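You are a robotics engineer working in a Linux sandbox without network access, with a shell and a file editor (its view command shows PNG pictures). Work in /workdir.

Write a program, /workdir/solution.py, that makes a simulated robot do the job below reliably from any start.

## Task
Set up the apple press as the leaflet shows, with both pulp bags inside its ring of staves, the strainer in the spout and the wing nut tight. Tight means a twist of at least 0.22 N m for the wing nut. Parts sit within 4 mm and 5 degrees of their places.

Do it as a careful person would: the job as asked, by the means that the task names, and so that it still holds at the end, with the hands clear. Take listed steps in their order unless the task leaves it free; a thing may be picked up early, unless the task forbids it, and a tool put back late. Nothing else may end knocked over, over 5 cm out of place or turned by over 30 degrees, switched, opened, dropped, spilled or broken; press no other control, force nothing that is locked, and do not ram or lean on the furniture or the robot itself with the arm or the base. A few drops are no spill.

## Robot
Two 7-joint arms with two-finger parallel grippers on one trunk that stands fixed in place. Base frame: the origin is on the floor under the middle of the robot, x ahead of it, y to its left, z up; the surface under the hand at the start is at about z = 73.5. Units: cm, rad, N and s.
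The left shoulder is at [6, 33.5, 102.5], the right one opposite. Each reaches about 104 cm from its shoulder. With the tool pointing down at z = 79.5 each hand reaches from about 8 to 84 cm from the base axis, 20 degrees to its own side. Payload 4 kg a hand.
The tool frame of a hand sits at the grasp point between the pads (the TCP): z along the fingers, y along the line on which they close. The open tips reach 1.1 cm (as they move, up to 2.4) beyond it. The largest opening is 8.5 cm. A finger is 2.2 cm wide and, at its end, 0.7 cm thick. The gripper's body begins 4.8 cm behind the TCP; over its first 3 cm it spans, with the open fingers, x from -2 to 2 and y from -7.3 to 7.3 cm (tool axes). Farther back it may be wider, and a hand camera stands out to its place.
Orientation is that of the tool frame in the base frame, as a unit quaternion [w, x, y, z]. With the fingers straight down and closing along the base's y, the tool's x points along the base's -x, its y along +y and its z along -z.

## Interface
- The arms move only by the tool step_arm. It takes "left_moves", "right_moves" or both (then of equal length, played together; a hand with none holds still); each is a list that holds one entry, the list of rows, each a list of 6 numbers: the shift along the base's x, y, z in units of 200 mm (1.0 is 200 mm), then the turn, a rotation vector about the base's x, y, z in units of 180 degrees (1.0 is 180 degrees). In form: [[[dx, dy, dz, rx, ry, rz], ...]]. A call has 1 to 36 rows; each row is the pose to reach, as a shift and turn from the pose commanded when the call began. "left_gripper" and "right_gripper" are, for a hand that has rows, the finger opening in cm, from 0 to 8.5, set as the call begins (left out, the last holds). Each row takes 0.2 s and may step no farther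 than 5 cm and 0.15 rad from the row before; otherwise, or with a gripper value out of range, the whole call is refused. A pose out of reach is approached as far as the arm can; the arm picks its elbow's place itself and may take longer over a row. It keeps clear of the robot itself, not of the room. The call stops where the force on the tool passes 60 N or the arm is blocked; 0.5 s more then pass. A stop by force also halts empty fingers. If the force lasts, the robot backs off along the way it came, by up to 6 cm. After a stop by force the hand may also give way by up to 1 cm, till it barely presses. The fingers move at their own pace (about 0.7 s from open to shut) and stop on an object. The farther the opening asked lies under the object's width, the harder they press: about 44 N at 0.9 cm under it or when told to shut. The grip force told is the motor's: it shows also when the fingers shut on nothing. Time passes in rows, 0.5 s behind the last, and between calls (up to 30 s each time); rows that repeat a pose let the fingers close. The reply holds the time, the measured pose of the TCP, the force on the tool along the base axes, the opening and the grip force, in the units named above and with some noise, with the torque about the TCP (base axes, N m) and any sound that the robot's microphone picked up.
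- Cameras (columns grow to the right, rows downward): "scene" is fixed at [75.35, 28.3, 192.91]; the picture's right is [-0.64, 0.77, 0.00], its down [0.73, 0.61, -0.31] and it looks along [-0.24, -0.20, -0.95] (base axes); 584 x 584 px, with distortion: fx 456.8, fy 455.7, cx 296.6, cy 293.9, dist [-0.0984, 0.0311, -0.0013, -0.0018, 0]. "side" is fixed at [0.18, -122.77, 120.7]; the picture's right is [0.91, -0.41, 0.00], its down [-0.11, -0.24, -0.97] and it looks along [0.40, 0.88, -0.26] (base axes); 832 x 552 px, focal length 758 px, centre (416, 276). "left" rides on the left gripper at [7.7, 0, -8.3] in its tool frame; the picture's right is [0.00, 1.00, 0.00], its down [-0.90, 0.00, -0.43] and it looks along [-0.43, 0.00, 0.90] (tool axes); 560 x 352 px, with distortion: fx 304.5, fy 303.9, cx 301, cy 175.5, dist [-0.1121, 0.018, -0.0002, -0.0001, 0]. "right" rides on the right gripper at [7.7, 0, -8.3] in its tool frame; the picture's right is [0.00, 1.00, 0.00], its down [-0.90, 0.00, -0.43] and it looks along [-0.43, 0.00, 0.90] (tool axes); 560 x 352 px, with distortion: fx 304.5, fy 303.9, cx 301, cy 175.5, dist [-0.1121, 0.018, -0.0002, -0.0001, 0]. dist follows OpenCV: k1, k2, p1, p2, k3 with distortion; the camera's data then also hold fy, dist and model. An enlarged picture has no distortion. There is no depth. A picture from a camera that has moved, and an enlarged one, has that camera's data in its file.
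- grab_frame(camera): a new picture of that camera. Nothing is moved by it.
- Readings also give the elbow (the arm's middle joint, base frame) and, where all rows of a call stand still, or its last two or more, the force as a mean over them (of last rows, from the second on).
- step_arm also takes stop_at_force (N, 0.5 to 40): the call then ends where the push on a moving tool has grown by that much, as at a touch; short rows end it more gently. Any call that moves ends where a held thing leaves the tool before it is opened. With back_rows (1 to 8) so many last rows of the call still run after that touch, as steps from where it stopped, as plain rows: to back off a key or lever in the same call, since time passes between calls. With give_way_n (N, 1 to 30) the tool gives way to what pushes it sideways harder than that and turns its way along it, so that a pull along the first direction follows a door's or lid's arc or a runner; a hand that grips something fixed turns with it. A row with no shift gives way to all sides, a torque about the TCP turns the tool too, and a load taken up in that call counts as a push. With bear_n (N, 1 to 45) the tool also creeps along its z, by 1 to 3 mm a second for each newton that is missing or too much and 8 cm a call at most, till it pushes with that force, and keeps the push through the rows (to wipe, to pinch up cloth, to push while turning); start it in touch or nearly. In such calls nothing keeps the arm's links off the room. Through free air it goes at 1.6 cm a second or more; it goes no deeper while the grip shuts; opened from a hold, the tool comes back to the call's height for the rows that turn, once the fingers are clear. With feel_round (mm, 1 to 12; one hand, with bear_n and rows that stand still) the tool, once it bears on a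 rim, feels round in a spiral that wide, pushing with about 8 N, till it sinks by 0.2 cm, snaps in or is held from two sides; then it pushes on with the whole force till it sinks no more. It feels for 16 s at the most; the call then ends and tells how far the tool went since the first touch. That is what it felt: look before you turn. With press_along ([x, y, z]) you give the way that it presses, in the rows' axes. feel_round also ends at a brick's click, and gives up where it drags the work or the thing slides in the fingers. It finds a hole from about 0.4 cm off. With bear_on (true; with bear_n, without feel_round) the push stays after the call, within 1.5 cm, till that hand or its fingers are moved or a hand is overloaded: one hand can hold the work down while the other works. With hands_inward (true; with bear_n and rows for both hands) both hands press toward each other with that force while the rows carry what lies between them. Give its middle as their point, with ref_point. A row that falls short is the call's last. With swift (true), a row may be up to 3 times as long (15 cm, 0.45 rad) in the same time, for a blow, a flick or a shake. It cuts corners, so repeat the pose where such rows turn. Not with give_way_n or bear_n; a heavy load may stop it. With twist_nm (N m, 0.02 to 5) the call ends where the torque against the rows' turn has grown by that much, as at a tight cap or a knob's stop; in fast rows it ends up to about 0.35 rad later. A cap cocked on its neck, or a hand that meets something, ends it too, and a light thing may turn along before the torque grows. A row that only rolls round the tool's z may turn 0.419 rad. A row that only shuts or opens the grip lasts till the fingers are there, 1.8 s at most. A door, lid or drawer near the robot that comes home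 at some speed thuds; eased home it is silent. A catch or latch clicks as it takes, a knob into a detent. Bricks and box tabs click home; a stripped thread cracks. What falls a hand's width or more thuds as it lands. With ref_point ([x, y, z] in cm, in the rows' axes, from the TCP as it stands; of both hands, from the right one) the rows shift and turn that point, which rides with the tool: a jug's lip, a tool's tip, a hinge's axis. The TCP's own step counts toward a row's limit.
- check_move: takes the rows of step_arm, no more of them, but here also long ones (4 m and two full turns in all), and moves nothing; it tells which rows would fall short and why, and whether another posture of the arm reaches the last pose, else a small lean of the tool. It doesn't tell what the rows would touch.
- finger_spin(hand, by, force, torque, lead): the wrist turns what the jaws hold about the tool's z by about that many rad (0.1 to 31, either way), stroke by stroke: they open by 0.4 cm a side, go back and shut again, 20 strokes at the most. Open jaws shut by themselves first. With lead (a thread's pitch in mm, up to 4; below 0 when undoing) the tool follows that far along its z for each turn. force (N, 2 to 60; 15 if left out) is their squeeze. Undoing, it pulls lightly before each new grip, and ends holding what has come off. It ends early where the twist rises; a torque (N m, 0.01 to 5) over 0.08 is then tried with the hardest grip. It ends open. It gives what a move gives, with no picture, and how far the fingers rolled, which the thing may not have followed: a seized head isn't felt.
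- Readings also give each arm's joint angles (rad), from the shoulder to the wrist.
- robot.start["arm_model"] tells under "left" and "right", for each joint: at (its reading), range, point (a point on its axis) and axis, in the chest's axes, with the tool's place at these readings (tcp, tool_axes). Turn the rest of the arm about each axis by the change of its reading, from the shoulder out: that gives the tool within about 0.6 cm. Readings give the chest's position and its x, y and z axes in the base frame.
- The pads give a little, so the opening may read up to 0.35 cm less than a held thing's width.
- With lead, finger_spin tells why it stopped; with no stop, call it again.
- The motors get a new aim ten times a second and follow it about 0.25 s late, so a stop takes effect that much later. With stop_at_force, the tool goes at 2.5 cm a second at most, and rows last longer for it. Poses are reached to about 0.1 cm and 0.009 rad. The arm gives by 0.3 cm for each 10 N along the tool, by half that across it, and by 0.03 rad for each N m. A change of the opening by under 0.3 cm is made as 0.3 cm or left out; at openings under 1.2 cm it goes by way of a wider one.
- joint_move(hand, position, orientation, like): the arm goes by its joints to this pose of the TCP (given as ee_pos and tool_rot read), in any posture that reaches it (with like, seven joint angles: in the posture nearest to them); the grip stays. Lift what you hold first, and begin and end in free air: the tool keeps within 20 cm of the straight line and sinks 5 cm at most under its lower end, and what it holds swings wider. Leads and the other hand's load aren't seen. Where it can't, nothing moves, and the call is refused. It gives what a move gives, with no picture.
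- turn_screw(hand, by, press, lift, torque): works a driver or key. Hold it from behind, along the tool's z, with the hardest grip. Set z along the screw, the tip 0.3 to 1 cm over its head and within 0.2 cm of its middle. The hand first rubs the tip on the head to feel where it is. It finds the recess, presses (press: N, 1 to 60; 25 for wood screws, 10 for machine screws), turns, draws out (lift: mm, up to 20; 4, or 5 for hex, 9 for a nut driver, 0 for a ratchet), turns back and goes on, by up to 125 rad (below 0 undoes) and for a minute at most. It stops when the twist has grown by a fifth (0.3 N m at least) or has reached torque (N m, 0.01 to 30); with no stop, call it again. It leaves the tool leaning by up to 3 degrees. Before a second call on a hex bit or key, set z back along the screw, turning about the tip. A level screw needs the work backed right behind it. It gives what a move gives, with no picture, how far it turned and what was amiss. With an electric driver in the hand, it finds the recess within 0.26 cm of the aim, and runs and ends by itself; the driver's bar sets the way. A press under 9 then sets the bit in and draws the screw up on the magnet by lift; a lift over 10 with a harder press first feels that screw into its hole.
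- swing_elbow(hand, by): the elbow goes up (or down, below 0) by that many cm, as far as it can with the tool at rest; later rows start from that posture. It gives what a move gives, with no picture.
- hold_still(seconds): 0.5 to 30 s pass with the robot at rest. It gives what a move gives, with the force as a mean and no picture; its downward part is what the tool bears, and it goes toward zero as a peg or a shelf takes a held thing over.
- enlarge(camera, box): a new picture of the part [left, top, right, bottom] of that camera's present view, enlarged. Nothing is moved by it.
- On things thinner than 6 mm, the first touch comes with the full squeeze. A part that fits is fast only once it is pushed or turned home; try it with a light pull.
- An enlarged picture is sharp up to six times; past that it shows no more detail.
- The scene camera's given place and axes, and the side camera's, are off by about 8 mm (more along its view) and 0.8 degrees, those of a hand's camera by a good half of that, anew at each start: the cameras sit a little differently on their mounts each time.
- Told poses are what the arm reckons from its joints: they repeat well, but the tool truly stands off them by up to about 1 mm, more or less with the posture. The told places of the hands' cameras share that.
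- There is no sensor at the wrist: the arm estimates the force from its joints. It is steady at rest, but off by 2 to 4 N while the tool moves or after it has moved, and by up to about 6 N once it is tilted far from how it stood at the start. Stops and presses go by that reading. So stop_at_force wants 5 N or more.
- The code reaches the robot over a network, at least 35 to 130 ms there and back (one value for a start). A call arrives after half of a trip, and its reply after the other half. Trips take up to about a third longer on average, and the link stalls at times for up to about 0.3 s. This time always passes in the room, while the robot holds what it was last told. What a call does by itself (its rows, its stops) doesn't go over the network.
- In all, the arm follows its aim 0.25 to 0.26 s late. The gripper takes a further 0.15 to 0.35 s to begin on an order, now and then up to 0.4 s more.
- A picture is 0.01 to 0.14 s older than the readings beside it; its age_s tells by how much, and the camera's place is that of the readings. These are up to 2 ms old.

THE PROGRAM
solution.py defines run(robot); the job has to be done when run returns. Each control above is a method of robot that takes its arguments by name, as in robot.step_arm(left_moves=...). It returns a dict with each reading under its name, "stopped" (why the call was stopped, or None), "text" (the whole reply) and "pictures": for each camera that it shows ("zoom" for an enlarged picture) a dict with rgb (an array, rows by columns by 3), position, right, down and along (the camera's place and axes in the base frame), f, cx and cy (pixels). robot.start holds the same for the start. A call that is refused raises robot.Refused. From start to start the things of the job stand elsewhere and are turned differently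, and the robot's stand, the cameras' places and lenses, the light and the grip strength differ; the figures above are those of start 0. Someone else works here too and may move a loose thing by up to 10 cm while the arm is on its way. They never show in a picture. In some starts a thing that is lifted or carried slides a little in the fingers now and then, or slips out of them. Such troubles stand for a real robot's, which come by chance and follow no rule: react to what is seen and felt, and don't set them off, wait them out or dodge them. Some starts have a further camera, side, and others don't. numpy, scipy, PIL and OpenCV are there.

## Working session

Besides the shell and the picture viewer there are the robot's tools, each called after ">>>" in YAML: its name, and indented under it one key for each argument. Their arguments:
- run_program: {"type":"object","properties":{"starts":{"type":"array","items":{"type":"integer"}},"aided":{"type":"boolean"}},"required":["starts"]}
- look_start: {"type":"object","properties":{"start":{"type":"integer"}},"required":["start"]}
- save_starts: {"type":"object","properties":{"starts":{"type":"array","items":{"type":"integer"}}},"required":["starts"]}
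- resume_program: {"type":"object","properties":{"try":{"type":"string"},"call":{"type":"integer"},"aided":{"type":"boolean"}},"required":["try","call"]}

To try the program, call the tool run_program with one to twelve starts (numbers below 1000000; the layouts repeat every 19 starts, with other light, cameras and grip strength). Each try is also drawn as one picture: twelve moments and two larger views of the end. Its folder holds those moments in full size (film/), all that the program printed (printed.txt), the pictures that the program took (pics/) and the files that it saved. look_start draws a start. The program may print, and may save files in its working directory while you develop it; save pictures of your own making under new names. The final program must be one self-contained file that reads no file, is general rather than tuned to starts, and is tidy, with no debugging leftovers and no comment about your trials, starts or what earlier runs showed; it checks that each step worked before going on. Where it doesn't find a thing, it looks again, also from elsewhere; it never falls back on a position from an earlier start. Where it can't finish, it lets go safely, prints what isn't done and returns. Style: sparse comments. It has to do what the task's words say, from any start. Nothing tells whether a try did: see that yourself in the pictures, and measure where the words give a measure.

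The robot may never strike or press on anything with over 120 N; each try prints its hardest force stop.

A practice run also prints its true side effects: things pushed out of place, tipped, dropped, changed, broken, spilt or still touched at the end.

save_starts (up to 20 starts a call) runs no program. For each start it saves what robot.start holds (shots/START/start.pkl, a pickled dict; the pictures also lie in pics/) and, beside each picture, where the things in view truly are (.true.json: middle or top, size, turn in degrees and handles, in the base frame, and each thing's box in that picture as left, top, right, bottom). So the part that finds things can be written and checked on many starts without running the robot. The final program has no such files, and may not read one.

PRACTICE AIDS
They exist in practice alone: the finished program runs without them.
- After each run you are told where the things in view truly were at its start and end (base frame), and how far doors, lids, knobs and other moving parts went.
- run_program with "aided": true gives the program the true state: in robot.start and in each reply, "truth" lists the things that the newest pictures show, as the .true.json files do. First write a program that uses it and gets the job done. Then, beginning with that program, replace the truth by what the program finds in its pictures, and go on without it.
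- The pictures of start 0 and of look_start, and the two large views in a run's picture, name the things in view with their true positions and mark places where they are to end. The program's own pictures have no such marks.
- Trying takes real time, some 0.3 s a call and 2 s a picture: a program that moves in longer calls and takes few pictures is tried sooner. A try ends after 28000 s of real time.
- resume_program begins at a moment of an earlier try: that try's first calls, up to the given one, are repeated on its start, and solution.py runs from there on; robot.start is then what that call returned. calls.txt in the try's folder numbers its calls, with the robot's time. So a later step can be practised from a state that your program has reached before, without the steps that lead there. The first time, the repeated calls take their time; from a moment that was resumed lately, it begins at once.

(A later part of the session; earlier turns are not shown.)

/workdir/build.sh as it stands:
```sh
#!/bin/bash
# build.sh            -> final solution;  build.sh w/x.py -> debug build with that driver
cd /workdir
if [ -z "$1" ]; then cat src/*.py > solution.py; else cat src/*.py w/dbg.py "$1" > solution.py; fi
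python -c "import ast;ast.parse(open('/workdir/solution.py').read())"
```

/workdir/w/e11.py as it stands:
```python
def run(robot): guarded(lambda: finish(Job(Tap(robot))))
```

```bash
cd /workdir; cat src/60_job.py; cat w/dbg.py
```

```text
# ---------------------------------------------------------------- moving a part

NUDGES = [(0, 0), (0, 0), (0.2, 0), (-0.2, 0), (0, 0.15), (0, -0.15)]
HOLDS = np.array(list(itertools.product(np.arange(-0.45, 1.6, 0.15), np.arange(-0.6, 0.61, 0.15), rad(np.arange(-20, 21)), [0], [0])))
HEADINGS = rad(np.arange(0, 360, 30))
PUSH_LEANS = np.vstack([(0, 0), disc(rad(20), 8), disc(rad(40), 8)])
SWIVEL = {BAG: (4, 0), NUT: (3, 3)}

UPRIGHT, QUARTER_TURNS = np.eye(3), [rot_v((x, y, 0)) for x, y in disc(PI / 2, 4)]

# How a part may be left on the table for a new grasp, if it cannot be stood up.
RESTS = {STAVE: [LYING, LYING @ rot_z(PI / 2)], STRAINER: [LYING], NUT: [LYING], BAG: [rot_y(-PI / 2), rot_y(PI / 2)]}


class Mover(Scene):
    def __init__(self, robot):
        super().__init__(robot)
        self.plan, self.failed, self.askew = None, collections.Counter(), collections.Counter()

    def carry(self, plan):
        self.failed[plan.arm, id(plan.grasp)] += 1
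        self.take(plan)
        if plan.onward:
            self.travel(plan.arm, plan.goal.T @ inv(plan.thing.local))
            self.check_hold(plan.arm, plan.arm.view(plan.thing.surround(0)), True)
            self.carry(plan.onward)
        else:
            self.set_down(plan.arm, plan.grasp, plan.goal, abs(plan.goal.T[2, 2] - plan.start.T[2, 2]) > 0.02)
            self.failed.clear()

    def take(self, plan):
        """Grips a part where it lies, or in the other hand, and lifts it clear."""
        arm, thing, grasp, site = plan[1:5]
        giver = self.partner(arm) if site.place is ALOFT else None
        thing.move(min(thing.shape.likes(thing.T), key=lambda T: norm(difference(T, site.T)[1])))
        self.travel(arm, shifted(thing.T @ grasp.tool, HOVER * site.way), grasp.before, not giver)
        if not self.confirm(thing, arm.view(thing.surround(0))):
            raise Astray(thing, "has been moved")
        tool = thing.T @ grasp.tool
        arm.move(shifted(tool, (HOVER - 1) * site.way), tool, stop_at_force=9)
        if not arm.stopped:
            arm.settle(tool, 0.08)
            arm.jaws(max(0, grasp.width - 1.5))
        if abs(arm.gap - grasp.width) > min(0.35, 0.6 * grasp.width):
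            arm.jaws(grasp.before)
            arm.move(shifted(tool, HOVER * site.way))
            raise Astray(thing, "was missed")
        centred = pos(inv(arm.T) @ tool) * [1, 0, 1]
        thing.put(arm.T @ shifted(inv(grasp.tool), centred), arm)
        arm.held, arm.held_gap = thing, arm.gap
        given, self.plan = self.plan, plan
        if giver:
            giver.held = None
            giver.jaws(given.grasp.after)
            giver.move(giver.aim @ flat(z=-12))
        arm.move(*[shifted(arm.aim, site.pull + h * UP) for h in (0.5, HOVER)], step=1.2)

    def check_hold(self, arm, view, shaken):
        """Takes note of how the held part has slid down, slid across, pitched or swivelled between the pads."""
        thing, others, closing = arm.held, self.others(arm.held), arm.T[:3, 1]
        pads, down = apply(arm.T, [0, 0, reach(arm.gap) - 0.8]), unit(closing[2] * closing - UP + 0.05 * arm.T[:3, 2])
        across, ways = np.cross(down, closing), np.zeros((5, 6))
        ways[:2, :3], ways[2:, 3:] = (down, across), (closing, down, across)
        loose = np.r_[0.4, 0.3, rad([10, *SWIVEL.get(thing.shape, (0, 0))]) + 1e-4]
        firm = loose if shaken or thing.shape is BAG else loose * [1, 0.2, 0.07, 0.5, 0.5]
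        slid = HOLDS[best_of([view], thing.shape, thing.T, [twisted(thing.T, x @ ways, pads) for x in HOLDS], others, 0.15)]
        tries = [(firm, 0), (loose, slid / loose)] + [(loose, [0, 0, 0, s, 0]) for s in (-1.2, 1.2) if thing.shape is BAG]
        fits = [fit([view], thing.shape, thing.T, others, SPANS[2:], sizes[:, None] * ways, pads, start) for sizes, start in tries]
        support = np.array([view.support(thing.shape, T, others) for T in fits])
        support[0] += 0.1
        self.note("HOLD", arm, view, fits, support)
        if support.max() > SURE + 0.1:
            thing.move(fits[support.argmax()])

    def offset_of(self, site, view):
        """How far from its reckoned place the picture shows a site, or None if it does not show it."""
        landmark, holder = site.place.landmark, site.holder
        if not landmark:
            return np.zeros(3)
        others = self.others(holder)
        seen = fit([view], landmark, holder.T, others, SPANS[1:], ON_TABLE * [1, 1, 1, 1, 1, 0.01], pos(site.T))
        return pos(seen @ inv(holder.T) @ site.T) - pos(site.T) if view.support(landmark, seen, others) > SURE else None

    def lower(self, arm, site, shaken, nudge):
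        """Sights the held part over a site and lowers it by feel; returns how far it stays above."""
        thing, place, goal = arm.held, site.place, raised(site.T, site.slack)
        view = arm.view(np.vstack([thing.surround(0), pos(site.T) + stack((disc(3.5, 8), place.depth))]))
        self.check_hold(arm, view, shaken)
        offset = self.offset_of(site, view)
        if offset is None:
            offset, view, holder, others = np.zeros(3), arm.view(), site.holder, self.others(site.holder)
            if holder not in self.lost and len(view.edges(holder.shape, holder.T, others)) > 150 and not self.confirm(holder, view):
                raise Astray(holder, "has been moved")
        tool = shifted(goal @ inv(thing.local), offset + rot_z(yaw_of(arm.T)) @ [*nudge, 0])
        entry = raised(tool, max(place.depth - site.slack, 0) + 0.6)
        arm.move(*[shifted(entry, site.pull + h * UP) for h in (site.rise - place.depth - 0.6, 0)], entry, stop_at_force=9)
        if not arm.stopped:
            arm.settle(entry)
            arm.move(raised(tool, -0.7), step=(place.depth + 1.3) / 28, stop_at_force=place.push)
        self.note("LOWERED", arm, site, offset)
        return thing.T[2, 3] - goal[2, 3]

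    def set_down(self, arm, grasp, site, shaken, anyhow=False):
        """Brings the held part into a site, lets go and looks whether it stays."""
        thing, depth = arm.held, site.place.depth - site.slack
        above = shifted(site.T, site.pull + (site.slack + site.rise) * UP)
        self.travel(arm, above @ inv(thing.local))
        for attempt, nudge in enumerate(NUDGES):
            short = self.lower(arm, site, shaken or attempt > 0, nudge)
            if short < min(0.6, 0.45 * depth) or attempt > 0 and (short < depth - 0.9 or anyhow):
                break
            arm.move(raised(arm.aim, site.rise - short), step=1.2)
        else:
            raise Astray(site.holder or self.pan, "does not take the %s" % thing.shape.name)
        arm.let_go().put(site.T, site.holder, site.holder and site.place)
        arm.jaws(grasp.after)
        arm.move(shifted(arm.aim, HOVER * site.way), step=1.2)
        view = arm.view(thing.surround(2))
        if not (self.confirm(thing, view) or self.inspect(thing)):
            raise Astray(thing, "did not stay in its place")
        offset = self.offset_of(site, view)
        miss = misfit(thing.T if offset is None else shifted(thing.T, -offset), site) if site.holder else 0
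        if thing.shape is BAG and miss > 0.8:
            self.askew[thing] += 1
            if self.askew[thing] < 3 + 3 * (miss > 1) and self.plan_for(thing, goals_of(BAG, [site], self.others(thing))):
                thing.put(thing.T)
        elif miss > 1:
            raise Astray(thing, "does not sit right")

    def put_back(self):
        """Sets the held part down where it came from, or on a free spot if it came from the other hand."""
        arm, thing, grasp, site = self.plan[1:5]
        if site.place is ALOFT:
            site = best_site(arm, grasp, grasp.after, self.rests(thing, [UPRIGHT]), self.others(thing), np.inf)[1]
        if not site:
            raise Hopeless("there is no room to set the %s down" % thing.shape.name)
        self.set_down(arm, grasp, site._replace(rise=shaft(thing.shape, shifted(site.T, site.pull), self.others(thing))), True, True)

    def holds(self, shape, arms):
        return [(arm, grasp, grasp.cost + 0.3 * (arm in self.parked) + 1.5 * self.failed[arm, id(grasp)])
                for grasp in GRASPS[shape] for arm in arms]

    def plan_for(self, thing, goals, T=None):
        """The best plan for a part as it lies, or as it would at T."""
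        starts = starts_of(thing if T is None else Thing(thing.shape, T), self.pan)
        return plan_move(self.holds(thing.shape, self.arms), thing, starts, goals, self.others(thing))

    def rests(self, thing, turns):
        """Sites on free spots of the table for a part turned in one of these ways."""
        poses = [flat(*spot, yaw) @ pose(R=R) for spot in self.free_spots(thing) for yaw in HEADINGS for R in turns]
        return goals_of(thing.shape, [Site(raised(T, -thing.shape.foot(T))) for T in poses], self.others(thing))

    def relay(self, thing, goals, turn=UPRIGHT):
        """The best plan by which one hand holds a part in the air, turned so, and the other takes it on to a goal."""
        shape, others, starts, plans = thing.shape, self.others(thing), starts_of(thing, self.pan), []
        spots = [(xy, z, abs(xy[1]) / 30 + z / 15 + 2 * (norm(xy - pos(self.pan.T)[:2]) < 16))
                 for xy in grid((49, 0), 16, 8) if self.inland(xy) > 2 for z in (15, 26)]
        stops = [Site(flat(*xy, TABLE + z, yaw) @ pose(R=turn), place=ALOFT, cost=cost) for xy, z, cost in spots for yaw in HEADINGS]
        stops = goals_of(shape, [stop for stop in stops if clearance(shape, stop.T, others, 6) >= 6], others)
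        for arm, grasp, cost in self.holds(shape, self.arms):
            from_own_side = [stop for stop in stops if stop.T[1, :3] @ grasp.tool[:3, 2] * arm.sign < -0.6]
            plans.append(plan_move([(arm, grasp, cost)], thing, starts, from_own_side, others))
        best = None
        for plan in sorted(filter(None, plans), key=lambda plan: plan.cost):
            if not best or plan.cost + 2 < best.cost:
                hand = Thing(hand_shape(plan.grasp.after + 1), plan.goal.T @ plan.grasp.tool)
                aloft = [Site(T, place=ALOFT) for T in shape.likes(plan.goal.T)]
                onward = plan_move(self.holds(shape, [self.partner(plan.arm)]), thing, aloft, goals, others + [hand])
                if onward and (not best or plan.cost + onward.cost < best.cost):
                    best = plan._replace(cost=plan.cost + onward.cost, onward=onward)
        return best

    def stopover(self, thing, stops, goals):
        """The best plan that brings a part to a stop from which it can be taken on to a goal."""
        for _ in range(12):
            plan = self.plan_for(thing, stops)
            if not plan or self.plan_for(thing, goals, plan.goal.T):
                return plan
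            stops = [stop for stop in stops if not any(np.allclose(T, stop.T) for T in thing.shape.likes(plan.goal.T))]
        return None

    def detours(self, thing, goals):
        """Plans that bring a part nearer to its goals: stood up elsewhere, handed over, or laid where there is room."""
        shape = thing.shape
        standing = goals_of(shape, self.sites(shape, RACK, TRAY), self.others(thing))
        if shape not in (STAVE, STRAINER):
            standing += self.rests(thing, [UPRIGHT])
        yield self.stopover(thing, standing, goals) or self.relay(thing, goals)
        if not thing.holder:
            lying = self.rests(thing, RESTS.get(shape, []))
            yield from (self.relay(thing, goals, turn) for turn in QUARTER_TURNS)
            yield self.relay(thing, standing) or self.stopover(thing, lying, goals + standing)
            yield self.plan_for(thing, standing) or self.plan_for(thing, lying)

    def plan_next(self, shape, seats):
        """The best way to bring on a part of this shape: strays first, far seats and far staves before near ones."""
        parts = sorted((t for t in self.every(shape) if t.holder is not self.pan), key=lambda t: -self.strain(t.middle))
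        seats = sorted(seats, key=lambda seat: -self.strain(pos(seat.T)))
        for group in ([t for t in parts if not t.holder], [t for t in parts if t.holder]):
            strays = [t for t in self.inside(None) if t not in group and t is not self.pan]
            free = [seat for seat in seats if group and clearance(shape, seat.T, strays, 0.2) > 0.1]
            goals = goals_of(shape, [seat._replace(cost=min(1.5 * k, 3)) for k, seat in enumerate(free)], self.others(*group[:1]))
            plans = {}
            for thing in group:
                source = thing.holder or thing
                plans[source] = plans.get(source) or self.plan_for(thing, goals)
            plan = min(filter(None, plans.values()), key=lambda plan: plan.cost, default=None)
            plan = plan or next((plan for thing in group for plan in self.detours(thing, goals) if plan), None)
            if plan:
                return plan
        return None

    def shoves(self, thing):
        """Strokes of shut fingers that push a part over the table toward more room, the most useful first."""
        shape, others, hand, pushes = thing.shape, self.others(thing), hand_shape(0), []

        def room(shift):
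            return clearance(shape, shifted(thing.T, shift), others, 9)

        touch, level = min(room(0 * UP), 0) - 0.15, min(0.25 * (thing.middle[2] - TABLE) + 0.08, 0.6)
        for way in np.c_[disc(1, 24), np.zeros(24)]:
            free = itertools.takewhile(lambda s: room(s * way) > touch and self.inland(thing.middle + s * way)
                                       > min(self.inland(thing.middle), 0) - 2, range(1, 11))
            pushes += [(room(s * way + 3 * UP) - room(3 * UP) + 0.15 * s, s, way) for s in free if s in (2, 4, 7, 10)]
        for _, length, way in sorted((push for push in pushes if push[0] > 0), key=lambda push: -push[0]):
            for lean, yaw, arm in itertools.product(PUSH_LEANS, np.arctan2(way[1], way[0]) + rad([90, -90, 0, 180]), self.arms):
                T = pose(thing.middle, rot_v((*lean, 0)) @ hand_rot(yaw)) @ flat(z=-reach(0))
                T = raised(T, level - hand.foot(T))
                while clearance(hand, T, [thing], 0.5) < 0.5:
                    T = shifted(T, -0.25 * way)
                end = shifted(T, (length + 0.5) * way)
                stroke = [T @ flat(z=-8), T, end, shifted(end, -way), shifted(end, -way) @ flat(z=-8)]
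                if (all(arm.solve(P)[1] < 2 for P in stroke) and clearance(hand, stroke[0], [thing], 0.5) >= 0.5
                        and all(clearance(hand, P, others, 0.3) >= 0.3 for P in between(stroke, 1.5, 1))):
                    yield arm, stroke, length * way

    def shove(self, shape):
        """Frees a stray part that no hand can take where it lies."""
        for thing in self.inside(None):
            if thing.shape is shape and shape.foot(thing.T) < 0.4:
                for arm, stroke, shift in self.shoves(thing):
                    self.travel(arm, stroke[0], 0.01)
                    arm.move(*stroke[1:3], stop_at_force=10)
< truncated 4 characters >                arm.move(*[shifted(P, pos(arm.T - stroke[2])) for P in stroke[3:]])
                    thing.move(shifted(thing.T, shift))
                    raise Astray(thing, "had to be pushed free")
        raise Hopeless("there is no way to bring the %s to its place" % shape.name)


# ---------------------------------------------------------------- the job

ORDER = (STRAINER, BAG, STAVE, HOOP, PLATE, BLOCK, WASHER, NUT)
NUT_SEAT, KEY_GAP, TWIST = 18.33, 4.6, 0.45
MOST_STEPS = 80


class Job(Mover):
    def __init__(self, robot):
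        super().__init__(robot)
        self.tight, self.troubles = False, (Trouble, robot.Refused)

    def key(self, arm, lean, yaw, height):
        """The hand over the spindle with its open finger tips at a height."""
        tips = pos(self.pan.T) + height * UP
        T = pose(tips + reach(KEY_GAP) * UP, hand_rot(yaw))
        return turned(T, lean * unit(np.cross(UP, arm.shoulder - tips)), tips + 0.7 * UP)

    def best_key(self):
        """The arm, lean and middle heading at which the wrist turns most freely over the spindle."""
        options = []
        for arm, lean, yaw in itertools.product(self.arms, rad([0, 4, 8, 12]), rad(np.arange(0, 360, 10))):
            q, cost = arm.solve(self.key(arm, lean, yaw, SPINDLE_TOP + 4.5))
            if q is not None:
                options.append((cost + 6 * lean + abs(q[6]) + 0.3 * (arm in self.parked), arm, lean, yaw))
        if not options:
            raise Hopeless("the wing nut is out of reach")
        return min(options, key=lambda o: o[0])[1:]

    def watch_nut(self, nut, arm):
        """The nut's height on the spindle from a picture; its turn is noted too."""
        view, others = arm.view(apply(nut.T, NUT.cloud * [1, 4, 1])), self.others(nut)
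        T = flat(*pos(self.pan.T)[:2], nut.T[2, 3], yaw_of(nut.T))
        poses = [T @ flat(z=z, yaw=a) for a in rad(np.arange(-30, 31, 1.5)) for z in (-0.3, -0.1, 0.1)]
        T = fit([view], NUT, poses[best_of([view], NUT, T, poses, others, 0.2)], others, freedom=FREE[[2, 5]])
        if view.support(NUT, fit([view], NUT, T, others), others) < SURE:
            raise Astray(nut, "has left the spindle")
        nut.move(T)
        return float(np.clip(T[2, 3] - TABLE, NUT_SEAT, SPINDLE_TOP))

    def tighten(self):
        """Runs the wing nut down with a finger behind each wing, half a turn a stroke."""
        nut = self.every(NUT)[0]
        arm, lean, heading = self.best_key()
        end, height = heading - rad(95), SPINDLE_TOP - 0.32
        key = functools.partial(self.key, arm, lean)

        def roll(start, stop, level, step):
            return [key(yaw, level) for yaw in np.linspace(start, stop, int(abs(stop - start) / step) + 2)[1:]]

        def twist_at(yaw):
            arm.play([key(yaw, height + 1.4)] * 4)
            return -arm.torque @ arm.T[:3, 2]

        self.travel(arm, key(heading, height + 4.4), KEY_GAP)
        for _ in range(24):
            height = self.watch_nut(nut, arm)
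            start = end + rad(50) + (yaw_of(nut.T) - rad(32) - end - rad(50)) % PI
            arm.move(key(heading, height + 4.4))
            arm.play(roll(heading, start, height + 4.4, 0.35))
            arm.move(key(start, height + 1.4), stop_at_force=8)
            heading = start
            if not arm.stopped:
                arm.play(roll(start, end, height + 1.4, 0.25) + [key(end, height + 1.4)], twist_nm=0.3)
                heading = end + wrap(-difference(key(end, 0), arm.T)[1] @ arm.T[:3, 2] - 2) + 2
                nut.move(flat(*pos(nut.T), min(heading + rad(55), start + rad(32))))
            tight = False
            if arm.stopped and heading != start:
                arm.move(key(heading + rad(14), height + 1.4))
                free = np.mean([twist_at(heading + rad(a)) for a in (11, 9)])
                for heading in heading + rad(np.arange(6, -30, -1.5)):
                    tight = twist_at(heading) - free > TWIST
                    if tight:
                        break
                nut.move(flat(*pos(nut.T), heading + rad(57)))
            heading += rad(12)
            for _ in range(2):
                arm.move(key(heading, height + 1.4), key(heading, height + 4.4))
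                if not arm.stopped:
                    break
            if tight:
                if self.watch_nut(nut, arm) > NUT_SEAT + 0.5:
                    raise Hopeless("the wing nut binds before it is down")
                self.tight = True
                return
        raise Hopeless("the wing nut does not get tight")

    def advance(self):
        """Does whatever is needed next."""
        if self.outline is None:
            self.take_stock()
        elif self.left.held or self.right.held:
            self.put_back()
        elif self.lost:
            self.locate(self.lost[0])
            del self.lost[0]
        else:
            shape = next((shape for shape in ORDER if self.sites(shape, PAN)), None)
            plan = shape and self.plan_next(shape, self.sites(shape, PAN))
            if plan:
                self.carry(plan)
            elif shape:
                self.shove(shape)
            else:
                self.tighten()

    def work(self):
        for _ in range(MOST_STEPS):
            try:
                self.advance()
            except self.troubles as trouble:
                print("Trouble:", trouble)
                if isinstance(trouble, Astray) and trouble.thing not in self.lost:
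                    self.lost.append(trouble.thing)
            if self.tight:
                return
        raise Hopeless("too much has gone wrong")

    def review(self):
        """A last look at the parts that could have shifted unseen."""
        for thing in self.every(STRAINER) + self.every(HOOP):
            site = Site(self.pan.T @ thing.place.local, self.pan, thing.place)
            if not (self.inspect(thing) and misfit(thing.T, site) < 1 or self.examine(thing) > SURE and thing.holder):
                thing.put(thing.T)

    def withdraw(self):
        """Sets down what is still held, at its source or else right below, and takes the hands clear."""
        with contextlib.suppress(*self.troubles):
            if self.left.held or self.right.held:
                self.put_back()
        for arm in self.arms:
            with contextlib.suppress(*self.troubles):
                if arm.held:
                    arm.move(raised(arm.aim, -arm.held.shape.foot(arm.held.T) - 0.5), stop_at_force=8)
                    arm.let_go()
                    arm.jaws(self.plan.grasp.after)
                    arm.move(raised(arm.aim, HOVER))
        for arm in self.arms:
            with contextlib.suppress(*self.troubles):
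                self.park(arm)

    def undone(self):
        seated = [t.place for t in self.others() if t.holder is self.pan]
        empty = collections.Counter(place.shape.name for place in PLACES[PAN] if not any(place is p for p in seated))
        return ["%d x %s not in place" % (n, name) for name, n in empty.items()] + ["wing nut not tight"] * (not self.tight)


def run(robot):
    job = Job(robot)
    try:
        job.work()
        job.review()
    except (Hopeless, *job.troubles) as failure:
        print("Stopped:", failure)
    job.withdraw()
    print("Not done: " + "; ".join(job.undone()) if job.undone() else "The press is set up and its wing nut is tight.")

import pickle, time as _time
np.set_printoptions(precision=2,suppress=True,linewidth=170)
LOG=open('log.txt','w'); PICS=[]; NCALL=[0]
def log(*a): print('[%d]'%NCALL[0],*a,file=LOG,flush=True)
def fmt(T):
    return '(%.2f %.2f %.2f y%.1f t%.1f)'%(*pos(T),np.degrees(yaw_of(T)),np.degrees(np.arccos(min(1,abs(T[2,2])))))
class Tap:
    def __init__(s,r): s.r=r; s.start=r.start; s.Refused=r.Refused
    def __getattr__(s,n):
        def call(**k):
            NCALL[0]+=1
            try: out=getattr(s.r,n)(**k)
            except Exception as e:
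                log(n,'REFUSED',e); NCALL[0]-=1; raise
            if n not in('enlarge','grab_frame'):
                side=k.get('hand') or ('left' if 'left_moves' in k else 'right')
                extra=[l for l in out['text'].split('\n') if l and not l.startswith(('left_','right_','chest','time_s','left joints','right joints'))]
                o={a:(round(b,2) if isinstance(b,float) else b) for a,b in k.items() if a not in('hand','position','orientation','like') and 'moves' not in a}
                log(' ',n[:4],side[0],len(k[side+'_moves'][0]) if side+'_moves' in k else '',o or '','t%.0f'%out['time_s'],np.array(out[side+'_ee_pos']),'g',out[side+'_finger_gap'],'F',np.round(out[side+'_force'],1),'M',np.array(out[side+'_torque']),'q',np.round(out[side+'_joint angles'],1),out['stopped'] or '',extra or '')
            return out
        return call
_vinit=View.__init__
def _init(self,picture,tcp,gap,error,margin):
    _vinit(self,picture,tcp,gap,error,margin); self.id=len(PICS); p=dict(picture); p['rgb']=cv2.imencode('.jpg',np.ascontiguousarray(p['rgb']),[1,97])[1]; p.update(tp=np.array(tcp),gap=gap,err=error.copy(),margin=margin,call=NCALL[0]); PICS.append(p)
View.__init__=_init
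FITS=[]; QUIET=[False]
_fit=fit
def nameof(sh): return ([n for n,v in globals().items() if v is sh]+['SPINDLE'])[0]
def fit(views,shape,T,things=(),*a,**k):
    T1=_fit(views,shape,T,things,*a,**k)
    if QUIET[0]: return T1
    sup=views[0].support(shape,T1,things)
    d=difference(T,T1); log('fit',shape.name,'pics',[v.id for v in views],fmt(T1),'moved',d[0],np.degrees(d[1]),'sup %.2f'%sup)
    FITS.append(dict(pics=[v.id for v in views],shape=nameof(shape),T0=T,T=T1,share=sup,things=[(nameof(t.shape),t.T) for t in things],uv=[v.project(v.edges(shape,T1,things)[:,:3]) for v in views]))
    return T1
_search=search
def search(views,shape,*a,**k):
    r=_search(views,shape,*a,**k); log('search',shape.name,[v.id for v in views][:2],[('%.2f'%s,fmt(T)) for s,T in r]); return r
EXTRA={}
def dump(): pickle.dump(dict(pics=PICS,fits=FITS,extra=EXTRA),open('out.pkl','wb'))
SIDE={}
def side(robot,name,P,half=8,cam='side'):
    try: c=SIDE.get(cam) or robot.start['pictures'].get(cam) or robot.grab_frame(camera=cam)['pictures'][cam]; SIDE[cam]=c
    except Exception: return
    d=np.array(P)-c['position']; z=d@c['along']; u=c['cx']+c['f']*(d@c['right'])/z; v=c['cy']+c['f']*(d@c['down'])/z; h=half*c['f']/z
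    H,W=c['rgb'].shape[:2]; w=h*W/H
    u=np.clip(u,w,W-w); v=np.clip(v,h,H-h)
    p=robot.enlarge(camera=cam,box=[float(u-w),float(v-h),float(u+w),float(v+h)])['pictures']['zoom']; cv2.imwrite('side_'+name+'.png',p['rgb'][:,:,::-1])
def state(j):
    names={v:n for n,v in globals().items() if isinstance(v,Shape)}
    idx=lambda h: None if h is None else h.side if isinstance(h,Arm) else j.things.index(h)
    pl=lambda t: None if t.place is None else [p is t.place for p in PLACES[t.holder.shape]].index(True)
    return dict(things=[(names[t.shape],t.local,idx(t.holder),pl(t)) for t in j.things],err={a.side:a.cam_error for a in j.arms},parked=[a.side for a in j.parked],
        lost=[j.things.index(t) for t in j.lost],outline=j.outline,
        model=j.model,lens={a.side:{k:a.lens[k] for k in('f','cx','cy')} for a in j.arms})
def mark(j,name):
    EXTRA.setdefault('marks',{})[name]=(NCALL[0],state(j)); log('MARK',name)
def load_state(j,st):
    arms={a.side:a for a in j.arms}
    j.things=[Thing(globals().get(nm,STAVE),loc) for nm,loc,h,p in st['things']]
    for t,(nm,loc,h,p) in zip(j.things,st['things']):
        t.holder=None if h is None else arms[h] if isinstance(h,str) else j.things[h]
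        if p is not None: t.place=PLACES[t.holder.shape][p]
        if isinstance(h,str): arms[h].held=t
    for s,a in arms.items(): a.cam_error=st['err'][s]; a.calibrated=True
    j.parked={arms[s] for s in st['parked']}; j.pan=j.things[0]; j.lost=[j.things[i] for i in st['lost']]; j.outline=st['outline']
def restore(robot,blob):
    import base64
    n,st=pickle.loads(base64.b64decode(blob)); NCALL[0]=n
    tap=Tap(robot); tap.start=dict(robot.start); tap.start['arm_model']=st['model']
    tap.start['pictures']={s:dict(l,rgb=np.zeros((352,560,3))) for s,l in st['lens'].items()}
    if 'left_ee_pos' not in tap.start: tap.start.update({k:v for k,v in robot.hold_still(seconds=.5).items() if k!='pictures'}); NCALL[0]+=1
    j=Job(tap); load_state(j,st)
    return j
_jinit=Job.__init__
JOB=[None]
def jinit(self,robot): _jinit(self,robot); self.model=robot.start['arm_model']; self.robot=robot; JOB[0]=self
Job.__init__=jinit
def note(self,what,arm,*a):
    t=arm.held
    if what=='HOLD':
        view,fits,sup=a
        def rel(T):
            p=apply(arm.T,[0,0,reach(arm.gap)-.8]); M=T@inv(t.T); d=apply(M,p)-p; r=np.degrees(log_r(M[:3,:3]))
            return '(dz%.2f x%.2f p%.1f y%.1f)'%(d[2],d@np.cross(-UP,arm.T[:3,1]),r@arm.T[:3,1],r[2])
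        log('HOLD',t.shape.name,'pic',view.id,np.array(sup),rel(fits[0]),'SLID'+rel(fits[sup.argmax()]) if sup.argmax() else '')
    else: log(what,t.shape.name,'short %.2f'%(t.T[2,3]-a[0].T[2,3]-a[0].slack),'offset',a[1])
Mover.note=note
def where(s): return (getattr(getattr(s.holder,'shape',0),'name','hand') if s.holder else 'air' if s.place is ALOFT else 'table')
_carry=Mover.carry
def carry(self,p):
    if p.start.place is not ALOFT: mark(self,'c%d'%NCALL[0])
    log('PLAN',p.thing.shape.name,p.arm.side,'cost %.1f'%p.cost,'w',p.grasp.width,'g',[g is p.grasp for g in GRASPS[p.thing.shape]].index(True),where(p.start),fmt(p.start.T@p.grasp.tool),'pull',p.start.pull[:2],'->',where(p.goal),fmt(p.goal.T@p.grasp.tool),'slack',p.goal.slack); _carry(self,p)
Mover.carry=carry
_locate=Scene.locate
def locate(self,t):
    mark(self,'l%d'%NCALL[0]); log('LOCATE',t.shape.name,fmt(t.T)); _locate(self,t); log('LOCATED',t.shape.name,fmt(t.T),t.middle,where(t))
Scene.locate=locate
_ff=fit_freely
def fit_freely(views,shape,T,things):
    QUIET[0]=True
    try: r=_ff(views,shape,T,things)
    finally: QUIET[0]=False
    log('free',shape.name,[v.id for v in views],'%.2f'%r[0],apply(r[1],shape.middle),'tilt %.0f'%np.degrees(tilt_of(r[1])))
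    FITS.append(dict(pics=[v.id for v in views],shape=nameof(shape),T0=T,T=r[1],share=r[0],free=True,things=[(nameof(t.shape),t.T) for t in things],uv=[v.project(v.edges(shape,r[1],things)[:,:3]) for v in views]))
    return r
import builtins,traceback
NP=[0]
def print(*a,**k):
    if k.get('file'): return builtins.print(*a,**k)
    log('PRINT',*a); NP[0]+=1
    if NP[0]<12 or 'Trouble' not in str(a[0]): builtins.print('[%d]'%NCALL[0],str(' '.join(map(str,a)))[:110])
_run=run
def guarded(f,*a):
    t0=_time.process_time()
    try: f(*a)
    except Exception as e: log('FAILED',traceback.format_exc()); print('FAILED',repr(e)[:150])
    finally: log('cpu',_time.process_time()-t0); dump()
def finish(j):
    try: j.work(); j.review()
    except (Hopeless,*j.troubles) as e: print('Stopped:',e)
    j.withdraw(); print(j.undone() or 'done'); side(j.robot,'end',pos(j.pan.T)+11*UP,12)
```

```bash
cd /workdir; cp -r src src_v5; ./build.sh w/e11.py
```

```text
(no output)
```

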